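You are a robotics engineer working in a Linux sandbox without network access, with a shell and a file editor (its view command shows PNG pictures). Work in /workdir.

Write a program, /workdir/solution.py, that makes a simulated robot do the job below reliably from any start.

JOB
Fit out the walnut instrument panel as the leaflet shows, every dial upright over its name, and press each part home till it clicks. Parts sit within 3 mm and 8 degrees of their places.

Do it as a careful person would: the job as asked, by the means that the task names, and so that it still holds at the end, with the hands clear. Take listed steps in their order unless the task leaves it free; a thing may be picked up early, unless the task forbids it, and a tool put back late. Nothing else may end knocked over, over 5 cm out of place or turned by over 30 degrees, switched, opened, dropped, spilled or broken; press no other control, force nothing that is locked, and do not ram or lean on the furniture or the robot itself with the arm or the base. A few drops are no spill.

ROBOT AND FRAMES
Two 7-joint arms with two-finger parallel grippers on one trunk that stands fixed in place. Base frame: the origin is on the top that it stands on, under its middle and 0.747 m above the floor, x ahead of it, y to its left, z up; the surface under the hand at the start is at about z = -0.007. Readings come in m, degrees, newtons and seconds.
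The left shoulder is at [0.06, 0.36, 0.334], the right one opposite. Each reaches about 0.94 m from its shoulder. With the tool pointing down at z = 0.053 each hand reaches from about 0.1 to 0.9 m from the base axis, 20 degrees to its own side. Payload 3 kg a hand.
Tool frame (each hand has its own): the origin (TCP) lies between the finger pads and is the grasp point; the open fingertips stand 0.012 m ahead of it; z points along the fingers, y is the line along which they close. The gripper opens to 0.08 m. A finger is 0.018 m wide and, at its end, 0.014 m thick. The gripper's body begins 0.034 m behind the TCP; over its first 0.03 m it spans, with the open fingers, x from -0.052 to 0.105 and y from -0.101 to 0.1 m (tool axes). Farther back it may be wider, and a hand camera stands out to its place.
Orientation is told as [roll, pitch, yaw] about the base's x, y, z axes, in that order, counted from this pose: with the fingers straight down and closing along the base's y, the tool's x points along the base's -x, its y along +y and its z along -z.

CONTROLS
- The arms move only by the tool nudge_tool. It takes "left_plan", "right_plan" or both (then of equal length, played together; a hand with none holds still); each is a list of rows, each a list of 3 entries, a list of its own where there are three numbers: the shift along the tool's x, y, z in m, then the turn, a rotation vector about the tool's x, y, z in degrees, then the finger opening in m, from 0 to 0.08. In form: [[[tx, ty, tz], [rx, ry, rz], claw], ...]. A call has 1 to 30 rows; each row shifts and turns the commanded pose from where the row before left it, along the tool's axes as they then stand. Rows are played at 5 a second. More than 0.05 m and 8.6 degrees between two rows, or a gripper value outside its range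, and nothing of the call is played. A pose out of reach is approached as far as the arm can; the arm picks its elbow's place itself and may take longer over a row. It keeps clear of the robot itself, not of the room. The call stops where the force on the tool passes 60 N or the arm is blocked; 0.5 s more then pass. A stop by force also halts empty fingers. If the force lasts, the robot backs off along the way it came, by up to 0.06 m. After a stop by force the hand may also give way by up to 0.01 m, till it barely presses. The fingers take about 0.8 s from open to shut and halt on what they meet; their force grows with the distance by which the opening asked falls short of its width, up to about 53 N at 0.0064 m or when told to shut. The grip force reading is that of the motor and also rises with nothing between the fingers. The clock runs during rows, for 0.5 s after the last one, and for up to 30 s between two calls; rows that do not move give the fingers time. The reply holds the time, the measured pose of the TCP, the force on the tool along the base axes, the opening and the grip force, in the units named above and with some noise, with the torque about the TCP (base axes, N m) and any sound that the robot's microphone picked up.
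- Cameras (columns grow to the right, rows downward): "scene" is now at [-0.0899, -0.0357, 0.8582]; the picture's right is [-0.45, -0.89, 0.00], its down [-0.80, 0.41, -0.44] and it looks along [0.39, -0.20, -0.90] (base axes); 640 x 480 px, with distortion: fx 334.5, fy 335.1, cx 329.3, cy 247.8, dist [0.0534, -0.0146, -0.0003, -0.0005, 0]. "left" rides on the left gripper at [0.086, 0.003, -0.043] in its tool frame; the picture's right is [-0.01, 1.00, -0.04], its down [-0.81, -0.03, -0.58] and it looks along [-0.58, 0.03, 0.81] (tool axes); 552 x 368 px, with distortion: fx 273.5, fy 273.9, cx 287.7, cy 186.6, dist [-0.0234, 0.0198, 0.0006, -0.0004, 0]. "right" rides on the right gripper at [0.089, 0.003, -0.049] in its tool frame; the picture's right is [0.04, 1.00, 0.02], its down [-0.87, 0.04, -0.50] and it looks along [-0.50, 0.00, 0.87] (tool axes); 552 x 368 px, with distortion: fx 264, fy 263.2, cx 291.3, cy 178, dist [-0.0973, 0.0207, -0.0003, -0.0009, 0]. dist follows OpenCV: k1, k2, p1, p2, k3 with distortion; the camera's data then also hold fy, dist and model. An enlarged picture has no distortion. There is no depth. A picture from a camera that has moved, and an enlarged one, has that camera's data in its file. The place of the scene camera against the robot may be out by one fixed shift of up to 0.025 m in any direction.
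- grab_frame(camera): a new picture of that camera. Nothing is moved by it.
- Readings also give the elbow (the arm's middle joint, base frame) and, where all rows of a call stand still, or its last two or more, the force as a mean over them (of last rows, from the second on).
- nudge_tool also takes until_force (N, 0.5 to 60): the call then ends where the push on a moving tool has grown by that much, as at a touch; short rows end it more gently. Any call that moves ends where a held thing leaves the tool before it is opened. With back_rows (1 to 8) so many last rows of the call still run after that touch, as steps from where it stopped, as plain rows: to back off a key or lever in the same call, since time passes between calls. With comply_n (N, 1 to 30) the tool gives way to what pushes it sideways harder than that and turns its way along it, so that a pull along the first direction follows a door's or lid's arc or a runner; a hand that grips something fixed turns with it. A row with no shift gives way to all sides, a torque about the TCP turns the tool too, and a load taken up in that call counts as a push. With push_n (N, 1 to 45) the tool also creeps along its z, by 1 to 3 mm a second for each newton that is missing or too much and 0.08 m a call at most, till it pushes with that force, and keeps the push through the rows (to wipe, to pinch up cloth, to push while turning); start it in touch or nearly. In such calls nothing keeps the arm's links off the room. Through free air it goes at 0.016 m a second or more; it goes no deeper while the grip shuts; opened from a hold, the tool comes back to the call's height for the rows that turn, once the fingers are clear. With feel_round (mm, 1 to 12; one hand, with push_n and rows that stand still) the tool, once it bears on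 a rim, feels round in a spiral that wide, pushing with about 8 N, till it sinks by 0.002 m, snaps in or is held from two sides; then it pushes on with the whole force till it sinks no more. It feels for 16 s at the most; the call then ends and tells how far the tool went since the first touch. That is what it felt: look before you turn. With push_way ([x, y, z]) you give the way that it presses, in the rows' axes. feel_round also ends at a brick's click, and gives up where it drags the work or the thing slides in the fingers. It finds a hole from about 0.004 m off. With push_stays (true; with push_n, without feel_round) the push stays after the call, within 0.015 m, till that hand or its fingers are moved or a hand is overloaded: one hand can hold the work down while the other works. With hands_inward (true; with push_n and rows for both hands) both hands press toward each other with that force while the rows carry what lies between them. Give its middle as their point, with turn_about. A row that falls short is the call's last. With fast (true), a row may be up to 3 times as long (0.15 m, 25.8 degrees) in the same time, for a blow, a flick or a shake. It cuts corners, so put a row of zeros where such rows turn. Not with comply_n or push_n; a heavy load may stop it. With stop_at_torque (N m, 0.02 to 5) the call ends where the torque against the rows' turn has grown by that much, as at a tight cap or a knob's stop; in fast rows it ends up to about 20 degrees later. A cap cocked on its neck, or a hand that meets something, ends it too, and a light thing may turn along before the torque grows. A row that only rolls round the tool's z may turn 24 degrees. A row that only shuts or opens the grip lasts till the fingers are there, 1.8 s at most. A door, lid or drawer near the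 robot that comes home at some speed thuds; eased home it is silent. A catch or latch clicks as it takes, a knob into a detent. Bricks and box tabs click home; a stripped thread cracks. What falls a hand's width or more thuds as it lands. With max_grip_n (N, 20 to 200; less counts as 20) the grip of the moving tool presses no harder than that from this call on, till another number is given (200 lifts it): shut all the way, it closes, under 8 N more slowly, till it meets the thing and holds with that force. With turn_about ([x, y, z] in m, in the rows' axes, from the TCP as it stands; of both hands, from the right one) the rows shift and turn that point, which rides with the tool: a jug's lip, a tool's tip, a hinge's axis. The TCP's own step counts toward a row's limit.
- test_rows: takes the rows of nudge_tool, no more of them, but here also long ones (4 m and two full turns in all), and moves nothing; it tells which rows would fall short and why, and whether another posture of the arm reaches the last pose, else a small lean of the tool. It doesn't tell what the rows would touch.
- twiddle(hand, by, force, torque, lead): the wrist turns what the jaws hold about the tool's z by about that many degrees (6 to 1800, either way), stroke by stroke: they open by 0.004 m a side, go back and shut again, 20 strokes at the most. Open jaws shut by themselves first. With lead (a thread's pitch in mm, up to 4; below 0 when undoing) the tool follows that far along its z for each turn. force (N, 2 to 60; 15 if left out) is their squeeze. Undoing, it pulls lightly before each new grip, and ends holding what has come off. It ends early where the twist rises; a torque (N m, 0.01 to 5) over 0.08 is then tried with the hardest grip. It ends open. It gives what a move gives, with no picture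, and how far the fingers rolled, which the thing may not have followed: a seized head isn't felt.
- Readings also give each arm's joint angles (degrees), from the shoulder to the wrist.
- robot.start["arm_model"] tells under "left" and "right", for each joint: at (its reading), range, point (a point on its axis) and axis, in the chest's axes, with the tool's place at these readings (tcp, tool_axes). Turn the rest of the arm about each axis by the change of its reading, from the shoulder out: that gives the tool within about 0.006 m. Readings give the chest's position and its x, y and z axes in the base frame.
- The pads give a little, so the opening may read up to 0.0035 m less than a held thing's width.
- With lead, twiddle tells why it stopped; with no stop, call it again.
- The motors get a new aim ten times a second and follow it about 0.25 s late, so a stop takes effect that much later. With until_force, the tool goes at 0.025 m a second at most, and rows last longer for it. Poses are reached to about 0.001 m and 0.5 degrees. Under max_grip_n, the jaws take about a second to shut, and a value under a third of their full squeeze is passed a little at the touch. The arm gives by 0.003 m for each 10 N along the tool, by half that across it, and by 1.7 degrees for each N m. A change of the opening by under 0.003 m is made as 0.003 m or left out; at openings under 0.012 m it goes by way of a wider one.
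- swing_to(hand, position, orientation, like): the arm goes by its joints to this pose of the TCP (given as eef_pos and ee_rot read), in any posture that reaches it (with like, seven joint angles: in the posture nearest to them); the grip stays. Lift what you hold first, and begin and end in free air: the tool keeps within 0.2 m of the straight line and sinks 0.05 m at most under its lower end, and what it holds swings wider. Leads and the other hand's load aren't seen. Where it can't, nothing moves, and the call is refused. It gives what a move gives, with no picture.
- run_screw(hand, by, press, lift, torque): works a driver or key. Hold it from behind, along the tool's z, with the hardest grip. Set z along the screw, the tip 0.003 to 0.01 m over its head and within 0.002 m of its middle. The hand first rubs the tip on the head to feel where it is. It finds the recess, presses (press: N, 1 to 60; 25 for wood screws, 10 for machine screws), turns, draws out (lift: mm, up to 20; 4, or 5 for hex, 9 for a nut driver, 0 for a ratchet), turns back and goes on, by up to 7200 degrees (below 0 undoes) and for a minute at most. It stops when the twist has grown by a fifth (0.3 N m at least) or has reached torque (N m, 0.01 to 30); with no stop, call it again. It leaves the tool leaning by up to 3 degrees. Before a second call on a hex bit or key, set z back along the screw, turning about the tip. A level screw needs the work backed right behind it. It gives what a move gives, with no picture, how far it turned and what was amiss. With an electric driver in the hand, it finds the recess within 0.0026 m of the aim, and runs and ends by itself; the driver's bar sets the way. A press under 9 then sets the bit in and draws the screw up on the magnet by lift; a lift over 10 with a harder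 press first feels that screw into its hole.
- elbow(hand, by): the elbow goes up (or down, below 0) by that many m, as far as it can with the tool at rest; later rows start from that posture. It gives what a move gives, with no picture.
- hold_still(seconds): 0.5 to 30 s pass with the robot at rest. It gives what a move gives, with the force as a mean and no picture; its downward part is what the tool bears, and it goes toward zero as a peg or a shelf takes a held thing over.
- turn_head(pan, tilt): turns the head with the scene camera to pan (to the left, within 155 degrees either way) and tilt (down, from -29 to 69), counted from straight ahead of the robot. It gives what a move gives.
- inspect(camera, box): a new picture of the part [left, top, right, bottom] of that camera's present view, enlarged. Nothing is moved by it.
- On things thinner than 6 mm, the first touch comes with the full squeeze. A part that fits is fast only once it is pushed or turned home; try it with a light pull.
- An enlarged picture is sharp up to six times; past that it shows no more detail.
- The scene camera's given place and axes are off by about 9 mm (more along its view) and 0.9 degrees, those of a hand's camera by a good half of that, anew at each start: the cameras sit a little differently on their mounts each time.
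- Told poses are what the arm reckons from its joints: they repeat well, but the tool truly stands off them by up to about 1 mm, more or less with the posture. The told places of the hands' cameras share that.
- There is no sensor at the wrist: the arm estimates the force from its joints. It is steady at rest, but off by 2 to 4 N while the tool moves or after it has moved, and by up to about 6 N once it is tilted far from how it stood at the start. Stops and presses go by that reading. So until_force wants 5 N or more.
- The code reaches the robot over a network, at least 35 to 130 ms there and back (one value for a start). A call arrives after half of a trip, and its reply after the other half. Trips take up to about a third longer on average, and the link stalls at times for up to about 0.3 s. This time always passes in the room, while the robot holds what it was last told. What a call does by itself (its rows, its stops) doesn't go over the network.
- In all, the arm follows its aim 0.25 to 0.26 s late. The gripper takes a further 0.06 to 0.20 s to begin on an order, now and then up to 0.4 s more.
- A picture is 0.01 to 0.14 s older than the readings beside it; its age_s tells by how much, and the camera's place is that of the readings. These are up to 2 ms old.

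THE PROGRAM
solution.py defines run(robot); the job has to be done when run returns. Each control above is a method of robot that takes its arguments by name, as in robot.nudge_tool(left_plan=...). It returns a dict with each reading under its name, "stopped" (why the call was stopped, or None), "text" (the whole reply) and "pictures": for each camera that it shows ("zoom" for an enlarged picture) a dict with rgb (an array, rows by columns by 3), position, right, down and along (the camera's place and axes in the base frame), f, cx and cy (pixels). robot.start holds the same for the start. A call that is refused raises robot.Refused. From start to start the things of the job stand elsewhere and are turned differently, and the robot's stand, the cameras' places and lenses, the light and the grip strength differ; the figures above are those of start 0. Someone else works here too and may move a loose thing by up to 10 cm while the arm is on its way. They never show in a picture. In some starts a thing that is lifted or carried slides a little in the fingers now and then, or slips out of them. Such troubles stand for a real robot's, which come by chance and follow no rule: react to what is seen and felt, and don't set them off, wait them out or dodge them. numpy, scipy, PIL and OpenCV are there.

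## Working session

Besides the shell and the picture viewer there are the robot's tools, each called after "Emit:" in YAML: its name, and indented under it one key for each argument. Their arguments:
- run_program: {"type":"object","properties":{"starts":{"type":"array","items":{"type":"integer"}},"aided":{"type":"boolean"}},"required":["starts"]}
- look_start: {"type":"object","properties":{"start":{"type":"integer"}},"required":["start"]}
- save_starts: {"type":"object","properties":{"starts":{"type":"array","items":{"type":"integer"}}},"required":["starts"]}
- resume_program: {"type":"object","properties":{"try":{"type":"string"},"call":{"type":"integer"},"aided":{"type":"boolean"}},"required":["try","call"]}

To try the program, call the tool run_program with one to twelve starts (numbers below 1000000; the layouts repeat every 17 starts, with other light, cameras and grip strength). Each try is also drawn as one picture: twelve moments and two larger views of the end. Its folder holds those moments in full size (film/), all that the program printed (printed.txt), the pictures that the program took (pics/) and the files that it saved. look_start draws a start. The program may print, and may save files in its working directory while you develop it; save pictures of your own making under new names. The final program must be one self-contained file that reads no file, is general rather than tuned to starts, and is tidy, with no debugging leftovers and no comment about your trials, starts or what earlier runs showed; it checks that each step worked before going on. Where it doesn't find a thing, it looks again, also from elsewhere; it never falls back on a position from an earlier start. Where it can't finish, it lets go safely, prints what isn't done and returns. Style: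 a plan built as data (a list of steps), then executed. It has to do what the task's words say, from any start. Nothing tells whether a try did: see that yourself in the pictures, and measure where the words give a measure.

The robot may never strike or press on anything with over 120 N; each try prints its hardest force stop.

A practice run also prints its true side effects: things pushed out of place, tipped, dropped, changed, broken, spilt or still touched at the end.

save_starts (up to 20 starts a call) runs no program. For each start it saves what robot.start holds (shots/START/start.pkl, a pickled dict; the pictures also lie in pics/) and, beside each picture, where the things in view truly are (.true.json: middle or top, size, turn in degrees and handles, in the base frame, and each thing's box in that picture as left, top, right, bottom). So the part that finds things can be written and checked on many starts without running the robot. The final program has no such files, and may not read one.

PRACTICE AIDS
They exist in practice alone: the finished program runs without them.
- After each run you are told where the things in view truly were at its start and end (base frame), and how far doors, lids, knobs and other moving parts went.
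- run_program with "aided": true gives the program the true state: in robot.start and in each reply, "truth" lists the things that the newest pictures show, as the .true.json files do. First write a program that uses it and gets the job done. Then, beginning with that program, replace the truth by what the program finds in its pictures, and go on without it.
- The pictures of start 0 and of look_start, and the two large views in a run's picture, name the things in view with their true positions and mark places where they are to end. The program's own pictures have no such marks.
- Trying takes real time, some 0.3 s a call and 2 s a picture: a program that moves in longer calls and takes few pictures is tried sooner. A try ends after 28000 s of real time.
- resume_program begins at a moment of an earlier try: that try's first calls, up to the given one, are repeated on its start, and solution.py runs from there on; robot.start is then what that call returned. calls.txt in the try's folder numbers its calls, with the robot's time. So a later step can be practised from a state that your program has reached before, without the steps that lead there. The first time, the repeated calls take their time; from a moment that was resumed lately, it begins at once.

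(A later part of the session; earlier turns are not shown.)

```bash
cd /workdir && cat dev/src/70_job.py dev/src/90_run.py
```

```text
# ---------------------------------------------------------------- handling the parts

FIRM = 52.0                                 # the hardest press, in newtons
GIVE = np.array([0.2, 0.2, 0.28]) * MM      # how far the arm yields to each newton


class Handling:
    """Carries out one transfer of a part."""

    def __init__(self, place, way):
        self.place, self.arms, self.panel, self.way = place, place.arms, place.panel, way
        self.name, self.part, self.kind = way.hand, way.part, way.part.kind
        self.scale = place.panel.scale * MM
        self.hold, self.grip = way.hold, way.hold.grip
        self.clicks_before = place.arms.clicks
        self.tried = False      # whether the fingers have gone for the part

    @property
    def tool(self):
        return self.arms.pose(self.name)

    @property
    def held_pose(self):
        return composed(self.tool, inverted(self.grip))

    @property
    def clicked(self):
        return self.arms.clicks > self.clicks_before

    def at_pick(self):
        return composed(spun(self.part.pose, self.way.spin), self.hold.grip)

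    def steep_over(self, pose, point):
        """The pose raised till the camera looks steeply down on the point."""
        eye = moved(self.arms.eye[self.name], pose) - point
        slant = np.radians(max(28, 8 - lean_of(pose[1])))
        return raised(pose, max(np.hypot(*eye[:2]) / np.tan(slant) - eye[2], 0.085))

    def over_pick(self):
        """Two poses straight above the grasp: one for a steep view of the part and one for a close view."""
        grasp, top = self.at_pick(), self.part.body(self.panel.scale)[:, 2].max()
        tips = (grasp[0] + lowest_edge(grasp[1]))[2]
        return (self.steep_over(grasp, np.r_[self.part.middle[:2], top]),
                raised(grasp, max(top + 0.02, self.panel.table + 0.05) - tips))

    def look_at(self, pieces, pose):
        points = moved(np.vstack([piece.points for piece in pieces]) * self.scale, pose)
        return self.arms.enlarged(self.name, round_about(points, 0.007))

    def over_goal(self, height):
        return composed(raised(self.way.goal, height), self.grip)

    def load(self):
        return [moved(self.kind.points * self.scale, inverted(self.grip))]

    def in_reach(self):
        """Whether the robot itself finds the way open, even with the grasp a little nearer to its body."""
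        self.place.make_way_for(self.name)
        hand, room = Hand(self.arms, self.name, self.hold.opening), self.place.room
        position, axes = self.at_pick()
        base = min(hand.bases, key=lambda base: apart(base, position))
        grasp, poses = (position + 3 * MM * unit((base - position) * [1, 1, 0]), axes), []
        for start, goal in ((self.arms.aim[self.name], grasp), (grasp, self.over_goal(0))):
            _, arch, last = hand.route(room, start, goal)
            poses += [*(arch[index] for index in np.linspace(0, len(arch) - 1, 9).astype(int)), last]
        return self.arms.reaches(self.name, poses)

    def take(self):
        arms, name, part = self.arms, self.name, self.part
        arms.opening[name] = self.hold.opening
        views = []
        for hover, reach in zip(self.over_pick(), ((5, 5, 0), (1.9, 1.9, 1.9))):
            self.place.travel(name, hover)
            views.append(self.look_at(part.showing, part.pose))
            if located(part, self.panel.scale, views[-1:], (5, 5, 0))[1] < 0.25:
                raise Trouble(f"the {self.kind.name} is not where it was")
            part.pose = pose = located(part, self.panel.scale, views, reach)[0]
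        self.tried = True
        if arms.feel(name, self.at_pick()) > 2.5 * MM:
            raise Trouble(f"the fingers met something on their way to the {self.kind.name}")
        arms.grip(name, 0.0)
        if not self.holds():
            raise Trouble(f"the fingers did not close on the {self.kind.name}")
        planned = inverted(self.hold.grip)
        x, _, z = moved(pose[0], inverted(self.tool))
        self.grip = inverted((np.array([x, planned[0][1], z]), planned[1]))

    def check_hold(self):
        """Looks at how the part sits in the fingers, and goes by that from here on."""
        kind, expected = self.kind, self.held_pose
        view = self.look_at(kind.pieces, expected)
        frame = turn_z(bearing(self.tool[1][:, 1]) - 90)
        pose, share = measure(kind.pieces, expected, self.panel.scale, [view], (1, 1, 0.3, 0.5, 1, 0), frame)
        slid, better = measure(kind.pieces, expected, self.panel.scale, [view], (3, 1.5, 8, 0.5, 8, 0), frame)
        if better > max(share + 0.12, 0.45):
            pose = slid
        self.grip = composed(inverted(pose), self.tool)

    def insert(self, seat):
        """Lowers the part into its seat; where it catches on the rim, the hand feels round for the way in."""
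        arms, name, kind = self.arms, self.name, self.kind
        on_rim = self.panel.at(*seat, kind.mouth + kind.length)[2]
        depth = on_rim - self.way.goal[0][2]
        self.place.travel(name, self.over_goal(depth + 0.018), self.load())
        self.check_hold()
        position, axes = self.over_goal(0)
        lowest = composed(self.way.goal, self.hold.grip)[0][2]
        for width in (2, 4, 6):
            arms.move(name, self.over_goal(depth + 0.006), step=0.008)
            arms.feel(name, (np.r_[position[:2], lowest], axes), step=0.002)
            if self.held_pose[0][2] > on_rim - 0.004:
                arms.feel_round(name, width)
            if not self.holds():
                raise Trouble(f"the {kind.name} has slipped out of the fingers")
            if self.held_pose[0][2] < on_rim - 0.004:
                return
            arms.move(name, raised(self.tool, 0.006), step=0.008)
        raise Trouble(f"the {kind.name} does not go into its seat")

    def set_down(self, pose):
        clear = 0.015 + 0.03 * (self.kind.stands != self.kind.length)
        self.place.travel(self.name, composed(raised(pose, clear), self.grip), self.load(), settle=0)
        self.arms.feel(self.name, composed(raised(pose, -0.001), self.grip), step=0.002)
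        self.part.pose = pose

    def put_back(self):
        """Sets the part down where it was taken, or else straight below."""
        arms, name = self.arms, self.name
        try:
            self.set_down(spun(self.part.pose, self.way.spin))
        except Trouble:
            arms.feel(name, raised(self.tool, self.panel.table - self.tool[0][2]))

    def holds(self):
        width = self.arms.width(self.name) + 1.4 * MM
        return width > 4 * MM if self.hold.rough else abs(width - self.hold.width) < 2.5 * MM

    def back_off(self):
        self.arms.grip(self.name, self.hold.opening)
        self.arms.move(self.name, raised(self.arms.aim[self.name], 0.04), step=0.015)

    def let_go(self):
        """Opens the fingers and lifts them clear of the part's top."""
        arms, name = self.arms, self.name
        depth = (self.load()[0] @ self.tool[1][2]).max() - lowest_edge(self.tool[1])[2]
        arms.grip(name, max(self.hold.width, arms.width(name) + MM) + TO_LET_GO)
        arms.move(name, raised(arms.aim[name], depth + 0.006), step=0.015)

    def set_upright(self, seat):
        """Looks at a dial that lies loose in its seat, and turns it by its bezel if it is askew."""
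        arms, name, kind = self.arms, self.name, self.kind
        resting = seat_pose(kind, seat, self.panel, 1.5)
        self.grip = grip_at(9 * self.scale, *tool_angles(self.hold.grip[1]))
        for _ in range(4):
            self.place.travel(name, self.steep_over(composed(resting, self.grip), resting[0]))
            pose, agreement = located(Part(kind, resting), self.panel.scale, [self.look_at(kind.head, resting)], (1, 1, 8))
            askew = np.clip(wrap(bearing(pose[1][:, 0]) - self.panel.yaw), -16, 16)
            if agreement < 0.45 or abs(askew) < 4:
                return
            arms.opening[name] = 2 * kind.radius * self.scale + TO_TAKE
            self.place.travel(name, raised(composed(spun(resting, askew / 2), self.grip), 0.025))
            arms.feel(name, composed(spun(resting, askew / 2), self.grip))
            arms.grip(name, 0.0)
            arms.feel(name, composed(spun(resting, -askew / 2), self.grip), force=20)
            self.let_go()

    def press(self, seat, limit):
        """Presses straight down on the part with the fingertips, harder by steps; tells whether it is home."""
        arms, name, kind = self.arms, self.name, self.kind
        axes = composed(self.way.goal, self.hold.grip)[1]
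        home = self.panel.at(*seat, kind.seated) - lowest_edge(axes), axes
        arms.grip(name, 38 * self.scale if kind.symmetry == 360 else 0.0)
        arms.move(name, raised(home, min(self.tool[0][2] - home[0][2], 0.025)), step=0.02)
        idle = arms.force(name)
        arms.feel(name, raised(home, -0.004), step=0.002)
        pushed = np.zeros(3)
        for _ in range(8 if kind.clicks else 4):
            if self.clicked or arms.heard("passed its limit"):
                break
            force = arms.force(name) - idle
            more = np.r_[force[:2], -min(limit - force[2], 15)] * GIVE
            pushed += more
            arms.move(name, (arms.aim[name][0] + more, arms.aim[name][1]), step=0.004)
        proud = self.tool[0][2] - home[0][2]
        arms.move(name, (arms.aim[name][0] - pushed + 0.014 * UP, arms.aim[name][1]), step=0.015)
        return proud < 2.5 * MM and (self.clicked or not kind.clicks)


class Fitter:
    """The steps of the job."""

    def __init__(self, robot):
        self.arms = Arms(robot)
        self.place = Workplace(self.arms)
        self.effort = np.inf        # the highest cost of a way that is worth trying for now
        self.failed = []            # ways that did not work

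    def survey(self):
        self.place.make_way_for(None)
        self.place = Workplace(self.arms)
        self.place.survey()

    def choose(self, kind, seat, may_stop):
        """The easiest transfer that the arm can really make. A part that has fallen goes first."""
        def weight(way):
            alike = [1 + 2 * np.allclose(other.hold.grip[1], way.hold.grip[1], atol=0.2) for other in self.failed
                     if other.hand == way.hand and other.part.kind is kind]
            return way.cost + 0.5 * (way.hand != place.working) + sum(alike)

        place = self.place
        parts = [part for part in place.loose if part.kind is kind]
        fallen = [part for part in parts if not part.upright or place.panel.covers(part.middle)]
        for group, effort in ((fallen, np.inf), ([part for part in parts if part not in fallen], self.effort)):
            planners = {part: Planner(self.arms, place.room_without(part), place.panel, kind, np.isinf(effort)) for part in group}
            ways = [way for part, planner in planners.items() for way in planner.to_seat(part, seat)]
            if may_stop and min(map(weight, ways), default=np.inf) > (5 if kind.stands == kind.length else 12):
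                ways += [way for part, planner in planners.items() for way in planner.to_table(part, seat)]
            for way in sorted(ways, key=weight)[:60]:
                handling = Handling(place, way)
                if way.cost < effort and handling.in_reach():
                    return handling
        raise Trouble(f"no hand can bring the {kind.name} to its seat" if parts else f"the {kind.name} cannot be found")

    def transfer(self, handling):
        """Takes a part to the goal of its way; tells whether that worked. A part in doubt is looked for afresh."""
        place, part, seat = self.place, handling.part, handling.way.seat
        try:
            handling.take()
        except Trouble:
            if handling.tried:
                self.failed.append(handling.way)
            handling.back_off()
            place.lose(part, part.middle)
            return False
        place.room = place.room_without(part)
        stood, arrived = part.upright, False
        try:
            if seat:
                handling.insert(seat)
            else:
                handling.set_down(handling.way.goal)
            arrived = True
        except Trouble:
            if handling.holds():
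                self.failed.append(handling.way)
                handling.put_back()
        dropped = not handling.holds()
        handling.let_go()
        if arrived and seat:
            place.note_fitted(part, seat)
        elif dropped:
            place.lose(part, handling.tool[0])
        elif stood:
            place.room = place.room_without()
        else:
            place.check_on(part)
        return arrived

    def fit(self, kind, seat):
        stops = 0
        for _ in range(9):
            self.place.search(kind)
            handling = self.choose(kind, seat, stops < 5)
            if self.transfer(handling):
                if handling.way.seat:
                    break
                stops += 1
        else:
            raise Trouble(f"the {kind.name} could not be brought into its seat")
        if kind.symmetry == 360 and not handling.clicked:
            handling.set_upright(seat)
        if not (handling.press(seat, FIRM) or handling.press(seat, FIRM + 6)):
            print(f"The {kind.name} was pressed firmly but has not clicked.")

    def withdraw(self):
        self.place.make_way_for(None)


# ---------------------------------------------------------------- the plan

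LEAFLET = [([FUEL, OIL, CLOCK, WATER, VOLTS], DIAL_SEATS), (JEWELS, JEWEL_SEATS), (ROCKERS, ROCKER_SEATS),
           ([FERRULE], [CHOKE_SEAT]), ([PULL], [CHOKE_SEAT]), ([KNOB, KNOB], KNOB_SEATS)]
EFFORTS = (6, 9, np.inf, np.inf)


@dataclass
class Step:
    stage: int          # the steps of one stage may be taken in any order
    title: str
    action: callable
    arguments: tuple = ()
    done: bool = False


def make_plan():
    plan = [Step(0, "find the panel and the parts", Fitter.survey)]
    for stage, (kinds, seats) in enumerate(LEAFLET, 1):
        plan += [Step(stage, f"fit the {kind.name} in seat {number} of its row", Fitter.fit, (kind, seat))
                 for number, (kind, seat) in enumerate(zip(kinds, seats), 1)]
    return plan


def execute(plan, fitter, refused):
    """Takes the stages in order. An awkward or failed step is put off till the rest of its stage is done."""
    for stage in sorted({step.stage for step in plan}):
        steps = [step for step in plan if step.stage == stage]
        for fitter.effort, step in itertools.product(EFFORTS, steps):
            if not step.done:
                try:
                    step.action(fitter, *step.arguments)
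                    step.done = True
                except (Trouble, refused) as trouble:
                    print(f"Put off: {step.title}: {trouble}.")
        if not all(step.done for step in steps):
            return


def run(robot):
    plan, fitter = make_plan(), Fitter(robot)
    execute(plan, fitter, robot.Refused)
    closing = [Step(0, "take the hands clear", Fitter.withdraw)]
    execute(closing, fitter, robot.Refused)
    for step in plan + closing:
        if not step.done:
            print(f"Not done: {step.title}.")
```

```bash
cd /workdir && cat dev/src/00_head.py dev/src/05_shapes.py dev/src/20_arms.py
```

```text
"""Fits out the walnut instrument panel in the order of the leaflet."""

import functools
import itertools
from dataclasses import dataclass

import cv2
import numpy as np
from scipy import ndimage
from scipy.optimize import least_squares, linear_sum_assignment
from scipy.spatial import cKDTree
from scipy.spatial.transform import Rotation, Slerp

MM = 0.001
UP = np.array([0.0, 0.0, 1.0])
HANDS = ("left", "right")
SIDE = {"left": 1, "right": -1}
FINGERS_DOWN = np.diag([-1.0, 1.0, -1.0])


class Trouble(Exception):
    """Something did not go as it should; the message says what."""


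def turn_z(degrees):
    c, s = np.cos(np.radians(degrees)), np.sin(np.radians(degrees))
    return np.array([[c, -s, 0], [s, c, 0], [0, 0, 1]])


def turn_about(vector):
    return Rotation.from_rotvec(vector).as_matrix()


def tipped(degrees):
    """A turn that tips z towards x."""
    return turn_about([0, np.radians(degrees), 0])


def tool_axes(yaw=0.0, pitch=0.0, roll=0.0):
    return Rotation.from_euler("xyz", [roll, pitch, yaw], degrees=True).as_matrix() @ FINGERS_DOWN


def tool_angles(axes):
    """Yaw, pitch and roll."""
    return Rotation.from_matrix(axes @ FINGERS_DOWN).as_euler("xyz", degrees=True)[::-1]


def raised(pose, height):
    return pose[0] + height * UP, pose[1]


def moved(points, pose):
    return pose[0] + points @ pose[1].T


def composed(outer, inner):
    return moved(inner[0], outer), outer[1] @ inner[1]


def inverted(pose):
    return -pose[0] @ pose[1], pose[1].T


def spun(pose, degrees):
    return pose[0], pose[1] @ turn_z(degrees)


def apart(first, second):
    """The distance as seen from above."""
    return np.linalg.norm((first - second)[..., :2], axis=-1)


def bearing(vector):
    return np.degrees(np.arctan2(vector[..., 1], vector[..., 0]))


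def wrap(degrees, period=360.0):
    return (degrees + period / 2) % period - period / 2


def unit(vectors):
    return vectors / np.maximum(np.linalg.norm(vectors, axis=-1, keepdims=True), 1e-12)


# ---------------------------------------------------------------- the kit
# Measures of the kit are nominal millimetres; all of them share one scale, which is measured.
# A part's own origin is the middle of its top; z points up and y to the top of its dial.

CHROME, BLACK, WHITE, CREAM = (150, 150, 150), (50, 50, 52), (205, 205, 195), (215, 212, 180)
RED, ORANGE, YELLOW, GREEN, BLUE = (195, 52, 55), (215, 110, 45), (200, 170, 45), (55, 145, 65), (55, 105, 200)
MAT, WOOD, WALNUT, BRASS = (80, 100, 82), (165, 135, 88), (110, 72, 45), (180, 150, 65)
DIAL_FACE = -1.2


@dataclass(eq=False)
class Piece:
    """A convex solid given by points on it, or a flat patch given by its corners in order."""
    points: np.ndarray
    colour: tuple
    flat: bool = False


def arc(radius, height, first=0.0, last=350.0, count=36):
    angles = np.radians(np.linspace(first, last, count))
    return np.column_stack([radius * np.cos(angles), radius * np.sin(angles), np.full(count, height)])


def corners(width, length, height, middle=0.0):
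    return np.array([[x * width / 2, middle + y * length / 2, height] for x, y in ((1, 1), (-1, 1), (-1, -1), (1, -1))])


def lathed(colour, *rings):
    return Piece(np.vstack([arc(*ring) for ring in rings]), colour)


def boxed(colour, *levels):
    return Piece(np.vstack([corners(*level) for level in levels]), colour)


def stroke(colour, angle, inner, outer, width):
    """A radial line on a dial."""
    return Piece(corners(width, outer - inner, DIAL_FACE, (inner + outer) / 2) @ turn_z(angle - 90).T, colour)


@dataclass(eq=False)
class Kind:
    """How a part looks and how it is handled. The pieces go from the bottom up."""
    name: str
    pieces: list
    radius: float               # half its width between the fingers
    length: float               # from its top to its foot
    stands: float               # its top over the table, as it is laid out
    seated: float               # its top over the panel, once it is home
    holds: tuple                # how far below its top the fingertips may reach, the surest hold first
    symmetry: float = 0.0       # the turn after which it looks the same; 0 for a round part
    mouth: float = 0.0          # how far over the panel its seat begins
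    clicks: bool = True         # whether its seat has a catch; the choke pull slides freely in its ferrule
    tint: tuple = None          # the colour that tells it from its like, and how far up its face that shows
    ground: tuple = MAT
    cues: tuple = ("shade",)    # what it is known by, beside its edges

    def points(self):
        return np.vstack([piece.points for piece in self.pieces])

    def stem(self):
        """How far it goes into its seat."""
        return self.length + self.mouth - self.seated

    def topples(self):
        """The tilt in degrees at which it falls off its foot."""
        foot = self.points[self.points[:, 2] < 0.1 - self.length]
        return float(np.degrees(np.arctan2(foot[:, 0].max(), 0.6 * self.length)))

    def lies(self):
        """The tilt in degrees at which it lies on its side."""
        return max(range(60, 91), key=lambda tilt: ((self.points + 0.45 * self.length * UP) @ tipped(tilt)[2]).min())

    def rests(self):
        """The ways in which it may come to rest, each as its axes in all the turns that look different."""
        turns = np.arange(0, max(self.symmetry, 1), 12.0)
        standing, upended = [turn_z(turn) for turn in turns], [turn_z(turn) @ tipped(180) for turn in turns]
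        lying = [[turn_z(turn) @ tipped(self.lies) @ turn_z(roll) for turn in range(0, 360, 10)]
                 for roll in (0, 90)[:1 + (self.symmetry == 180)]]
        return [standing, *lying, upended[:1] if self.symmetry == 360 else upended]

    def resting(self, spot, axes, scale):
        """Its pose when it rests with its middle over a spot."""
        position = spot + axes[:, 2] * self.length / 2 * scale * MM
        return np.r_[position[:2], spot[2] - (self.points @ axes[2]).min() * scale * MM], axes

    def head(self):
        """The pieces that show when its stem is in a hole."""
        return [piece for piece in self.pieces if piece.points[:, 2].min() > self.mouth - self.seated - 12]


def dial(name, length, marks, **looks):
    case = [lathed(BRASS, (24, -length)), lathed(BRASS, (26, -10), (26, 3 - length), (24, -length)),
            lathed((70, 80, 70), (29, -10), (29, -2), (27.8, 0)), lathed(CHROME, (27.8, 0)), lathed(BLACK, (25, 0))]
    return Kind(name, [*case, *marks, lathed(CHROME, (3, DIAL_FACE))], 29, length, length, 10, (21, 12), 360, **looks)


def gauge(name, length, colour):
    band = Piece(np.vstack([arc(18, DIAL_FACE, 15, 165, 21), arc(12.2, DIAL_FACE, 165, 15, 21)]), colour, flat=True)
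    ticks = [stroke(WHITE, angle, 18.8, 22.5, 0.8) for angle in range(15, 166, 15)]
    word = stroke((130, 130, 125), 270, 7.3, 12.7, min(23, 5.5 * len(name)))
    return dial(f"{name} gauge", length, [band, *ticks, word], tint=(colour, 15), cues=("shade", "cast"))


def clock(length):
    ticks = [stroke(BLACK, angle, 18.8 if angle % 90 else 16.8, 22.5, 0.8) for angle in range(0, 360, 30)]
    hands = [stroke(BLACK, 30, 0, 18.3, 1.2), stroke(BLACK, 145, 0, 12, 1.2)]
    word = stroke((160, 158, 138), 270, 7.6, 12.4, 23)
    return dial("clock", length, [lathed(CREAM, (24.2, DIAL_FACE)), *ticks, *hands, word])


def jewel(name, colour):
    pieces = [lathed(BLACK, (5.5, -14), (5.5, -32.6), (4.3, -34)), lathed(CHROME, (9, -14), (9, -10.3)),
              lathed(colour, (8.4, -10), (8.4, -4.2), (7.4, -2), (5.5, -0.6), (3, 0))]
    return Kind(f"{name} jewel", pieces, 9, 34, 42, 14, (12.5,), tint=(colour, 0), ground=WOOD, cues=("cast",))


def rocker(name, colour, **looks):
    pieces = [boxed(BLACK, (18, 28, -13), (18, 28, -31.5), (15, 25, -33)),
              boxed(BLACK, (21, 32, -13), (23, 34, -12), (23, 34, -5), (21, 32, -4)),
              boxed(colour, (16, 26, -4), (16, 26, 0)),
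              *(boxed(WHITE, (9, 1.4, -0.5, middle)) for middle in (-9.6, 9.6))]
    return Kind(f"{name} rocker", pieces, 11.5, 33, 33, 13, (20, 13), 180, **looks)


def block(name, width, length, height):
    return Kind(f"{name} block", [boxed(WOOD, (width, length, 0))], length / 2, height, height, 0, 0, 180)


FERRULE = Kind("choke ferrule", [lathed(BLACK, (3.25, -26.8)), lathed(CHROME, (7, -8.8), (7, -25.6), (6, -26.8)),
                                 lathed(CHROME, (11, -8.8), (11, -0.4)), lathed(CHROME, (10.5, 0)), lathed(BLACK, (3.25, 0))],
               11, 26.8, 49, 9, (7.5,), ground=WOOD)
PULL = Kind("choke pull", [lathed(CHROME, (3, -16), (3, -47), (2, -48)), lathed(CREAM, (7, -16), (11, -11), (11, -2.5), (9, -0.3)),
                           lathed(CREAM, (9, -0.3))], 11, 48, 56, 25, (14.3,), mouth=9, clicks=False, ground=WOOD)
KNOB = Kind("knob", [lathed(BLACK, (12.8, -17.8), (12.8, -2)), lathed(CHROME, (11.7, -1.7), (6, -0.3))],
            13, 17.8, 17.8, 21, (15.5,), mouth=14)
FUEL, OIL, CLOCK, WATER, VOLTS = (gauge("fuel", 40, YELLOW), gauge("oil", 48, GREEN), clock(56),
                                  gauge("water", 44, BLUE), gauge("volts", 52, RED))
GREEN_JEWEL, BLACK_ROCKER = jewel("green", GREEN), rocker("black", (75, 75, 78))
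JEWELS = [GREEN_JEWEL, jewel("red", RED), jewel("blue", BLUE), jewel("yellow", YELLOW), jewel("orange", ORANGE), GREEN_JEWEL]
JEWEL_BLOCK, CHOKE_BLOCK = block("jewel", 130, 80, 28), block("choke", 80, 40, 40)
BLOCK_HOLES = {JEWEL_BLOCK: [(-45, 20, 0), (0, 20, 0), (45, 20, 0)], CHOKE_BLOCK: [(20, 0, 0)]}
BLOCK_HOLDS = {JEWEL_BLOCK: JEWELS, CHOKE_BLOCK: [FERRULE, PULL]}
ROCKERS = [BLACK_ROCKER, rocker("red", (150, 55, 62), tint=(RED, 0), cues=("shade", "cast")), BLACK_ROCKER, BLACK_ROCKER]


# ---------------------------------------------------------------- arms

OPEN = 0.08
TOUCH = 8.0
SIGHT = np.array([-0.375, 0.0, 0.927])      # tool axes: the middle of what a hand camera sees past the fingers


class Arms:
    """Moves the hands along straight lines and takes their pictures."""

    def __init__(self, robot):
        self.robot = robot
        self.reading = robot.start
        self.aim = {hand: self.pose(hand) for hand in HANDS}
        self.opening = dict.fromkeys(HANDS, OPEN)
        self.clicks = 0
        self.mount = {hand: np.zeros(6) for hand in HANDS}
        chest = np.array(robot.start["chest position"])
        self.limb = {hand: Limb(robot.start["arm_model"][hand], chest) for hand in HANDS}
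        self.eye = {}
        for hand in HANDS:
            position, axes = self.pose(hand)
            self.eye[hand] = (robot.start["pictures"][hand]["position"] - position) @ axes

    def pose(self, hand):
        roll, pitch, yaw = self.reading[f"{hand}_ee_rot"]
        return np.array(self.reading[f"{hand}_eef_pos"]), tool_axes(yaw, pitch, roll)

    def joints(self, hand):
        return np.array(self.reading[f"{hand}_joint angles"])

    def width(self, hand):
        return self.reading[f"{hand}_grip_width"]

    def force(self, hand):
        return np.array(self.reading[f"{hand}_contact_force"])

    def heard(self, word):
        return word in self.reading["text"]

    def row(self, hand, start, end):
        shift, turn = composed(inverted(start), end)
        return [shift.tolist(), Rotation.from_matrix(turn).as_rotvec(degrees=True).tolist(), self.opening[hand]]

    def rows(self, hand, legs, step):
        """Rows that lead along the legs (a pose or a list of poses each), easing in and out of each."""
        rows = []
        now = self.aim[hand]
        for leg in legs:
            points, frames = map(np.array, zip(now, *(leg if isinstance(leg, list) else [leg])))
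            turns = Rotation.from_matrix(frames)
            lengths = np.maximum(np.linalg.norm(np.diff(points, axis=0), axis=1) / step,
                                 np.degrees((turns[:-1].inv() * turns[1:]).magnitude()) / 8.0)
            marks = np.r_[0, np.cumsum(lengths + 1e-6)]
            shares = np.ones(1) if marks[-1] < 0.6 else np.r_[0.5, np.ones(int(marks[-1])), 0.5]
            for mark in np.minimum(np.cumsum(shares) / shares.sum(), 1) * marks[-1]:
                pose = np.array([np.interp(mark, marks, column) for column in points.T]), Slerp(marks, turns)(mark).as_matrix()
                rows.append(self.row(hand, now, pose))
                now = pose
        return rows

    def rest(self, hand, count):
        return [[[0.0] * 3, [0.0] * 3, self.opening[hand]]] * count

    def play(self, hand, rows, goal=None, **options):
        """Plays rows and keeps track of the commanded pose; tells whether they ran through."""
        for first in range(0, len(rows), 30):
            self.reading = self.robot.nudge_tool(**{f"{hand}_plan": rows[first:first + 30]}, **options)
            self.clicks += self.heard("snap")
            if self.reading["stopped"] or self.heard("out of reach"):
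                self.aim[hand] = self.pose(hand)
                return False
        position, axes = self.aim[hand] = self.pose(hand)
        if goal is not None and np.linalg.norm(position - goal[0]) < 3 * MM:
            turn = Rotation.from_matrix(axes.T @ goal[1]).as_rotvec()
            self.aim[hand] = (position + goal[0]) / 2, axes @ turn_about(turn / 2)
        return True

    def move(self, hand, *legs, step=0.045, settle=0, **options):
        goal = legs[-1][-1] if isinstance(legs[-1], list) else legs[-1]
        return self.play(hand, self.rows(hand, legs, step) + self.rest(hand, settle), goal, **options)

    def feel(self, hand, *legs, step=0.003, force=TOUCH):
        """Moves slowly and stops at a touch; tells how far above its goal the tool stayed."""
        self.move(hand, *legs, step=step, until_force=force)
        return self.pose(hand)[0][2] - legs[-1][0][2]

    def feel_round(self, hand, width):
        """Bears down lightly and circles till what the hand holds sinks in."""
        self.play(hand, self.rest(hand, 2), push_n=TOUCH, feel_round=width, push_way=(-UP @ self.aim[hand][1]).tolist())

    def grip(self, hand, opening):
        self.opening[hand] = opening
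        self.play(hand, self.rest(hand, 1), self.aim[hand])

    def reaches(self, hand, poses):
        rows = [self.row(hand, *pair) for pair in zip([self.aim[hand], *poses], poses)]
        return "every row is in reach" in self.robot.test_rows(**{f"{hand}_plan": rows})["text"]

    def raise_elbow(self, hand, tolerance):
        """Brings the elbow back up where it has sagged to one side."""
        posture = self.limb[hand].posture(self.aim[hand])
        if posture is not None and np.linalg.norm(posture[0] - self.reading[f"{hand}_elbow"]) > tolerance:
            self.reading = self.robot.elbow(hand=hand, by=0.3)
            self.aim[hand] = self.pose(hand)

    def work_free(self, hand):
        """Leads an arm that cannot go on up and out, by the steepest way that is open."""
        self.reading = self.robot.elbow(hand=hand, by=0.3)
        position, axes = self.aim[hand] = self.pose(hand)
        for aside in (np.zeros(3), *arc(0.01, 0, 0, 315, 8), *arc(0.03, 0, 0, 315, 8)):
            poses = [(position + aside + height * UP, axes) for height in (0.01, 0.15)]
            if self.reaches(hand, poses):
                self.feel(hand, *poses, force=20)
                return

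    def swing(self, hand, pose):
        """Goes to a pose by the joints, into the posture with the elbow up."""
        self.reading = self.robot.swing_to(hand=hand, position=pose[0].tolist(), orientation=tool_angles(pose[1])[::-1].tolist(),
                                           like=self.limb[hand].posture(pose)[2].tolist())
        self.aim[hand] = self.pose(hand)

    def sighting(self, hand, target, distance, axes):
        """The pose from which the hand's camera sees the target at this distance."""
        return target - axes @ (self.eye[hand] + distance * SIGHT), axes

    def picture(self, hand):
        return self.noted(hand, self.robot.grab_frame(camera=hand)["pictures"][hand])

    def enlarged(self, hand, points):
        """An enlarged picture that holds these points."""
        start = self.robot.start
        lens = Lens(start["pictures"][hand], self.mount[hand])
        roll, pitch, yaw = start[f"{hand}_ee_rot"]
        position, axes = self.pose(hand)
        pixels = lens.project((points - position) @ axes @ tool_axes(yaw, pitch, roll).T + start[f"{hand}_eef_pos"])
        pixels = np.clip(pixels, 0, lens.size)
        half = np.maximum(np.ptp(pixels, axis=0), lens.size / 6) / 2
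        middle = np.clip((pixels.min(0) + pixels.max(0)) / 2, half, lens.size - half)
        box = [int(round(edge)) for edge in (*(middle - half), *(middle + half))]
        return self.noted(hand, self.robot.inspect(camera=hand, box=box)["pictures"]["zoom"])

    def noted(self, hand, picture):
        return View(picture, self.mount[hand], hand, self.pose(hand), self.width(hand))
```

```bash
cd /workdir && cat dev/src/32_fit.py dev/src/33_search.py
```

```text
# ---------------------------------------------------------------- measuring a part

def polygon(piece, pixels):
    """Which of a piece's points make up its outline in a picture, in order."""
    return np.arange(len(pixels)) if piece.flat else cv2.convexHull(pixels.astype(np.float32), returnPoints=False).ravel()


def fill(image, pixels, value):
    cv2.fillPoly(image, [np.round(16 * np.clip(pixels, -2000, 2000)).astype(np.int32)], value, shift=4)


def far_to_near(pieces, level):
    """The pieces in the order in which they cover each other, for an eye at this level of the part."""
    above = [piece for piece in pieces if piece.points[:, 2].min() > level]
    return above[::-1] + [piece for piece in pieces if piece not in above]


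def projected(pieces, pose, scale, view):
    """Each piece with the corners of its outline, from the farthest to the nearest."""
    for piece in far_to_near(pieces, moved(view.position, inverted(pose))[2] / (scale * MM)):
        points = moved(piece.points * scale * MM, pose)
        yield piece, points[polygon(piece, view.project(points))]


def visible_outline(pieces, pose, scale, view):
    """Rows of a point and a direction along the edges of a part that the view shows."""
    covered = np.zeros(view.size[::-1], np.uint8)
    rows = []
    for _, points in list(projected(pieces, pose, scale, view))[::-1]:
        sides = np.roll(points, -1, 0) - points
        marks = np.r_[0, np.cumsum(np.linalg.norm(sides, axis=1))]
        along = np.arange(0.4 * MM, marks[-1], 1.2 * MM)
        side = np.searchsorted(marks, along) - 1
        samples = points[side] + unit(sides[side]) * (along - marks[side])[:, None]
        rows.append(np.hstack([samples, unit(sides[side])])[look_up(covered, view.project(samples)) == 0])
        fill(covered, view.project(points), 255)
    outline = np.vstack(rows)
    return outline[view.shows(outline[:, :3])]


class Fitting:
    """Lays the outline of a part on the edges in some views.

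    A change of pose has six numbers: millimetres along the frame's axes, then degrees about them.
    """

    def __init__(self, pieces, scale, views, frame):
        self.pieces, self.scale, self.frame = pieces, scale, frame
        self.edges = [Edges(view, 1.2) for view in views]

    def changed(self, pose, change):
        return pose[0] + self.frame @ change[:3] * MM, turn_about(self.frame @ np.radians(change[3:])) @ pose[1]

    def outlines(self, pose):
        outlines = [(edges, visible_outline(self.pieces, pose, self.scale, edges.view)) for edges in self.edges]
        return [(edges, outline) for edges, outline in outlines if len(outline) > 20]

    def support(self, pose, changes):
        """How well the outline lies on edges after each of these changes."""
        shifts = changes[:, None, :3] @ self.frame.T * MM
        turns = turn_about(np.radians(changes[:, 3:]) @ self.frame.T).transpose(0, 2, 1)
        total = np.zeros(len(changes))
        for edges, outline in self.outlines(pose):
            outline = outline[::len(outline) // 250 + 1]
            trials = np.concatenate([pose[0] + shifts + (outline[:, :3] - pose[0]) @ turns, outline[:, 3:] @ turns], -1)
            total += edges.support(*edges.drawn(trials))
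        return total / len(self.edges)

    def misses(self, pose, reach):
        """Per point of the outline: how many pixels off its edge lies, a weight, and how a change moves it."""
        rows = [np.zeros((1, 8))]
        for edges, outline in self.outlines(pose):
            pixels, normals = edges.drawn(outline)
            local = moved(outline[:, :3], inverted(pose))
            slopes = [((edges.view.project(moved(local, self.changed(pose, change))) - pixels) * normals).sum(1) / 0.01
                      for change in 0.01 * np.eye(6)]
            rows.append(np.column_stack([*edges.nearest(pixels, normals, reach), *slopes]))
        rows = np.vstack(rows)
        return rows[:, 0], rows[:, 1], rows[:, 2:]


def measure(pieces, guess, scale, views, reach, frame=np.eye(3)):
    """The pose in which the pieces fit the views best, up to a change of `reach` from the guess, and the share found."""
    fitting, reach = Fitting(pieces, scale, views, frame), np.array(reach, float)
    state = np.zeros(6)
    stride = max(1.5 * min(view.pixel_size(guess[0]) for view in views) / MM, 0.3, reach[:3].min() / 8)
    for steps in (np.array([stride] * 3 + [0] * 3), np.array([0] * 3 + [max(1, reach[3:].min() / 5)] * 3)):
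        spans = [np.arange(-(span // step), span // step + 1) * step if step and span >= 2 else [0.0]
                 for span, step in zip(reach, steps)]
        changes = np.array(list(itertools.product(*spans)))
        doubt = 0.02 * (((state + changes) / (reach + 1e-3)) ** 2).sum(1)
        state = state + changes[np.argmax(fitting.support(fitting.changed(guess, state), changes) - doubt)]
    prior = 1 / (reach / 6 + 1e-4) ** 2
    for pixel_reach in (6, 4, 3, 3):
        offsets, weights, slopes = fitting.misses(fitting.changed(guess, state), pixel_reach)
        change = np.zeros(6)
        for _ in range(4):
            trust = weights / (1 + ((offsets - slopes @ change) / (pixel_reach / 4)) ** 2)
            change = np.linalg.solve((slopes.T * trust) @ slopes + np.diag(prior), (slopes.T * trust) @ offsets - prior * state)
        state = state + change
    return fitting.changed(guess, state), float(np.mean((weights > 0.15) & (np.abs(offsets - slopes @ change) < 1.5)))




# ---------------------------------------------------------------- finding the parts

CELL = 1.25     # nominal millimetres in a cell of a map of the bench
CHANNELS = {"shade": slice(0, 1), "cast": slice(1, 4), "edge": slice(4, 6), "colour": slice(6, 9)}


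def hue(colours):
    red, green, blue = np.moveaxis(np.array(colours, float), -1, 0)
    return np.degrees(np.arctan2(np.sqrt(3) * (green - blue), 2 * red - green - blue))


def traits(colours):
    """Per cell, whatever the light: the fine shading, the colour's cast and the direction of an edge."""
    light = cv2.GaussianBlur(np.log(colours + 25), (0, 0), 0.6)
    grey = light.mean(-1)
    down, across = np.gradient(light, axis=(0, 1))
    a, b, mixed = (down * down).sum(-1), (across * across).sum(-1), (down * across).sum(-1)
    edge = np.dstack([a - b, 2 * mixed]) / (a + b + 0.06 ** 2)[..., None]
    return np.dstack([grey - cv2.GaussianBlur(grey, (0, 0), 2.5), light - grey[..., None], edge, colours]).astype(np.float32)


def painted(kind, axes, ground):
    """A part as seen from straight above its middle, with four pixels to a cell."""
    def cells(points):
        return ((points + kind.length / 2 * UP) @ axes.T)[:, 1::-1] / CELL

    half = (np.abs(cells(kind.points)).max(0) if 0 <= axes[2, 2] < 1 else np.full(2, np.hypot(*cells(kind.points).T).max())).astype(int) + 3
    image = np.full((*(8 * half[::-1] + 4), 3), ground, np.uint8)
    for piece in far_to_near(kind.pieces, 1000 * axes[2, 2]):
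        pixels = (cells(piece.points) + half) * 4 + 1.5
        fill(image, pixels[polygon(piece, pixels)], piece.colour)
    return image


def dial_turned(kind, pose, scale, view):
    """The pose of a dial turned so that its printing agrees with the view, and how well it agrees."""
    def detail(colours):
        light = ndimage.gaussian_filter1d(np.log(colours + 25.0), 1.5, axis=1, mode="wrap")
        return unit((light - ndimage.gaussian_filter1d(light, 60, axis=1, mode="wrap")).reshape(-1)).reshape(light.shape)

    rings = np.array([arc(radius, DIAL_FACE, 0, 359.5, 720) for radius in np.arange(7, 22.6, 0.5)])
    image = painted(kind, np.eye(3), MAT)
    printed = detail(look_up(cv2.GaussianBlur(image, (0, 0), 0.8), rings[..., 1::-1] * 4 / CELL + (len(image) - 1) / 2))
    seen = detail(view.colours(moved(rings * scale * MM, pose)))
    agreement = np.fft.irfft((np.fft.rfft(seen, axis=1) * np.fft.rfft(printed, axis=1).conj()).sum((0, 2)))
    return spun(pose, agreement.argmax() / 2), float(agreement.max())


def portrait(kind, axes, ground):
    small = cv2.resize(painted(kind, axes, ground), None, fx=0.25, fy=0.25, interpolation=cv2.INTER_AREA).astype(np.float32)
    return traits(cv2.GaussianBlur(small, (0, 0), 0.5))


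def bench_map(views, grid):
    """The traits on a level grid, mostly from the views that look straight down on each cell."""
    total, weights = 0.0, 1e-12
    for view in views:
        weight = ndimage.binary_erosion(view.shows(grid), iterations=2) * unit(view.position - grid)[..., 2] ** 30
        total, weights = total + traits(view.colours(grid, 0.6)) * weight[..., None], weights + weight[..., None]
    return (total / weights).astype(np.float32)


def likeness(bench, pattern, cues):
    """How well a portrait matches the map round each cell, up to about 1."""
    def match(channels, method):
        return cv2.matchTemplate(bench[..., channels].copy(), pattern[..., channels].copy(), method)

    scores = [match(CHANNELS[cue], cv2.TM_CCOEFF_NORMED) for cue in cues]
    scores.append(np.tanh(1.2 * match(CHANNELS["edge"], cv2.TM_CCORR) / np.sum(pattern[..., CHANNELS["edge"]] ** 2)))
    return np.pad(np.prod(np.maximum(scores, 0), 0) ** (1 / len(scores)), [(size // 2,) for size in pattern.shape[:2]])


def peaks(scores, count):
    cells = np.argwhere((scores == ndimage.maximum_filter(scores, 15)) & (scores > 0.2))
    return sorted(map(tuple, cells), key=lambda cell: -scores[cell])[:count]


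def sightings(kind, bench, grid):
    """The places where a part of this kind may stand, as (score, middle of its top, axes on the grid)."""
    standing = kind.rests[0]
    scores = np.array([likeness(bench, portrait(kind, axes, kind.ground), kind.cues) for axes in standing])
    best, turn = scores.max(0), scores.argmax(0)
    for peak in peaks(best, 14):
        score, axes = best[peak], standing[turn[peak]]
        if kind.tint:
            row, column = np.round(peak + axes[:2, 1] * kind.tint[1] / CELL).astype(int)
            colour = bench[row - 2:row + 3, column - 2:column + 3, CHANNELS["colour"]].mean((0, 1))
            score *= np.exp(-(wrap(hue(colour) - hue(kind.tint[0])) / 60) ** 2)
        yield float(score), grid[peak], axes


@dataclass(eq=False)
class Part:
    kind: Kind
    pose: tuple     # the middle of its top, and its axes

    @property
    def upright(self):
        return self.pose[1][2, 2] > 0.99

    @property
    def middle(self):
        return moved(-self.kind.length / 2 * MM * UP, self.pose)

    @property
    def showing(self):
        return self.kind.head if self.upright else self.kind.pieces

    def body(self, scale):
        return moved(self.kind.points * scale * MM, self.pose)


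def located(part, scale, views, reach):
    """The true pose of a part that stands within `reach` millimetres of its supposed place, and how sure that is."""
    kind = part.kind
    pose, share = measure(part.showing, part.pose, scale, views, (*reach, 0, 0, 4 * reach[0] * (kind.symmetry == 180)))
    if kind.symmetry == 360 and part.upright:
        pose, agreement = dial_turned(kind, pose, scale, views[0])
        share = min(share, agreement)
    return pose, share


def examined(part, scale, views):
    """A stray part with its place and its tilt measured in views from several sides, and how sure that is."""
    kind, pose = part.kind, part.pose
    for reach in ((4, 4, 4, 10, 10, 10), (1.9, 1.9, 1.9, 6, 6, 6)):
        pose, share = measure(kind.pieces, pose, scale, views, reach)
    axis = pose[1][:, 2]
    if abs(axis[2]) > 0.99:
        part = Part(kind, (pose[0], turn_z(bearing(pose[1][:, 1]) - 90) @ tipped(180 * (axis[2] < 0))))
        pose, share = located(part, scale, [best_view(views, pose[0]), *views], (1, 1, 1))
    elif kind.symmetry != 180:
        pose = pose[0], turn_z(bearing(axis)) @ tipped(np.degrees(np.arccos(axis[2])))
    return Part(kind, pose), share


def best_view(views, point):
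    """The view that looks most steeply down on a point."""
    ring = point + arc(0.03, 0, count=8)
    return max(views, key=lambda view: view.shows(ring).mean() + unit(view.position - point)[2])


def find_parts(kinds, views, panel, u_range, v_range, known):
    """Parts that stand in a region and are not yet known, one for each entry of `kinds` as far as they are seen."""
    plane = level_grid(u_range, v_range, 0, CELL)
    seen = []
    for height in {kind.stands for kind in kinds}:
        grid = panel.at(plane[..., 0], plane[..., 1], height - 2 - PANEL_HEIGHT)
        bench = bench_map(views, grid)
        for kind in {kind for kind in kinds if kind.stands == height}:
            seen += [(score, Part(kind, (top + 2 * panel.scale * MM * UP, turn_z(panel.yaw) @ axes)))
                     for score, top, axes in sightings(kind, bench, grid) if not panel.covers(top, 10)
                     and all(apart(top, part.pose[0]) > part.kind.radius * MM for part in known)]
    sites, scores, choices = [], np.zeros((len(kinds), len(seen))), {}
    for score, part in sorted(seen, key=lambda sighting: -sighting[0]):
        site = next((index for index, first in enumerate(sites)
                     if apart(first.pose[0], part.pose[0]) < max(first.kind.radius, part.kind.radius, 15) * MM), len(sites))
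        sites += [part] * (site == len(sites))
        for row, kind in enumerate(kinds):
            if kind is part.kind and score > max(scores[row, site], 0.4):
                scores[row, site], choices[row, site] = score, part
    parts = [choices[pair] for pair in zip(*linear_sum_assignment(-scores)) if pair in choices]
    for part in parts:
        part.pose, _ = located(part, panel.scale, [best_view(views, part.pose[0])], (2.5, 2.5, 0))
    return parts


def find_blocks(parts, views, panel):
    """The wooden blocks in which these parts stand, by their outlines."""
    blocks = {}
    for kind, holes in BLOCK_HOLES.items():
        tops = [np.r_[part.pose[0][:2], panel.table + kind.stands * panel.scale * MM]
                for part in parts if part.kind in BLOCK_HOLDS[kind]
                and abs(panel.local(part.pose[0])[2] + PANEL_HEIGHT - part.kind.stands) < 4]
        if tops:
            view, outline = best_view(views, np.mean(tops, 0)), rectangle(*np.ptp(kind.points, axis=0)[:2])
            poses = [(top - axes @ hole * panel.scale * MM, axes)
                     for axes in map(turn_z, np.arange(0, 360, 1.5)) for top in tops for hole in holes]
            edges = Edges(view, 1.5)
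            support = edges.support(*edges.drawn(np.array([placed(outline, *pose, panel.scale) for pose in poses])))
            if support.max() > 0.4:
                blocks[kind] = Part(kind, poses[support.argmax()])
    return blocks


def sameness(part, scale, views, earlier):
    """How much the place of a part looks as it did in earlier views, from 0 to 1."""
    body = part.body(scale)
    low, high = body.min(0) - 0.004, body.max(0) + 0.004
    grid = level_grid((low[0], high[0]), (low[1], high[1]), body[:, 2].min(), CELL * MM)
    now, then = (cv2.GaussianBlur(np.log(best_view(some, part.middle).colours(grid) + 25), (0, 0), 1.5) for some in (views, earlier))
    return max(float(unit((now - now.mean((0, 1))).ravel()) @ unit((then - then.mean((0, 1))).ravel())), 0)


def strays(kind, views, panel, spot, span, supports):
    """How a part that got away may be resting within `span` nominal millimetres of a spot, as (score, part).

    The supports are the colours and the bodies of the things that it may lie on, from the lowest to the highest.
    """
    u, v, _ = panel.local(spot)
    plane = level_grid((u - span, u + span), (v - span, v + span), 0, CELL)
    topmost, found = np.full(plane.shape[:2], 255, np.uint8), []
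    for index, (_, body) in enumerate(supports):
        fill(topmost, ((panel.local(body) - plane[0, 0]) / CELL)[:, 1::-1], index)
    for (index, (ground, body)), attitudes in itertools.product(enumerate(supports), kind.rests):
        if (topmost == index).any():
            floor = panel.at(plane[..., 0], plane[..., 1], panel.local(body[0])[2])
            height = np.ptp(kind.points @ attitudes[0][2]) * (0.6 + 0.35 * abs(attitudes[0][2, 2]))
            bench = bench_map(views, floor + height * panel.scale * MM * UP)
            cues = kind.cues if attitudes[0][2, 2] == 1 else ("cast",)
            for group in np.array_split(attitudes, 1 if abs(attitudes[0][2, 2]) > 0.99 else 6):
                scores = np.array([likeness(bench, portrait(kind, axes, ground), cues) for axes in group])
                best, turn = scores.max(0) * (topmost == index), scores.argmax(0)
                found += [(float(best[peak]), Part(kind, kind.resting(floor[peak], turn_z(panel.yaw) @ group[turn[peak]], panel.scale)))
                          for peak in peaks(best, 8)]
    return sorted(found, key=lambda stray: -stray[0])
```

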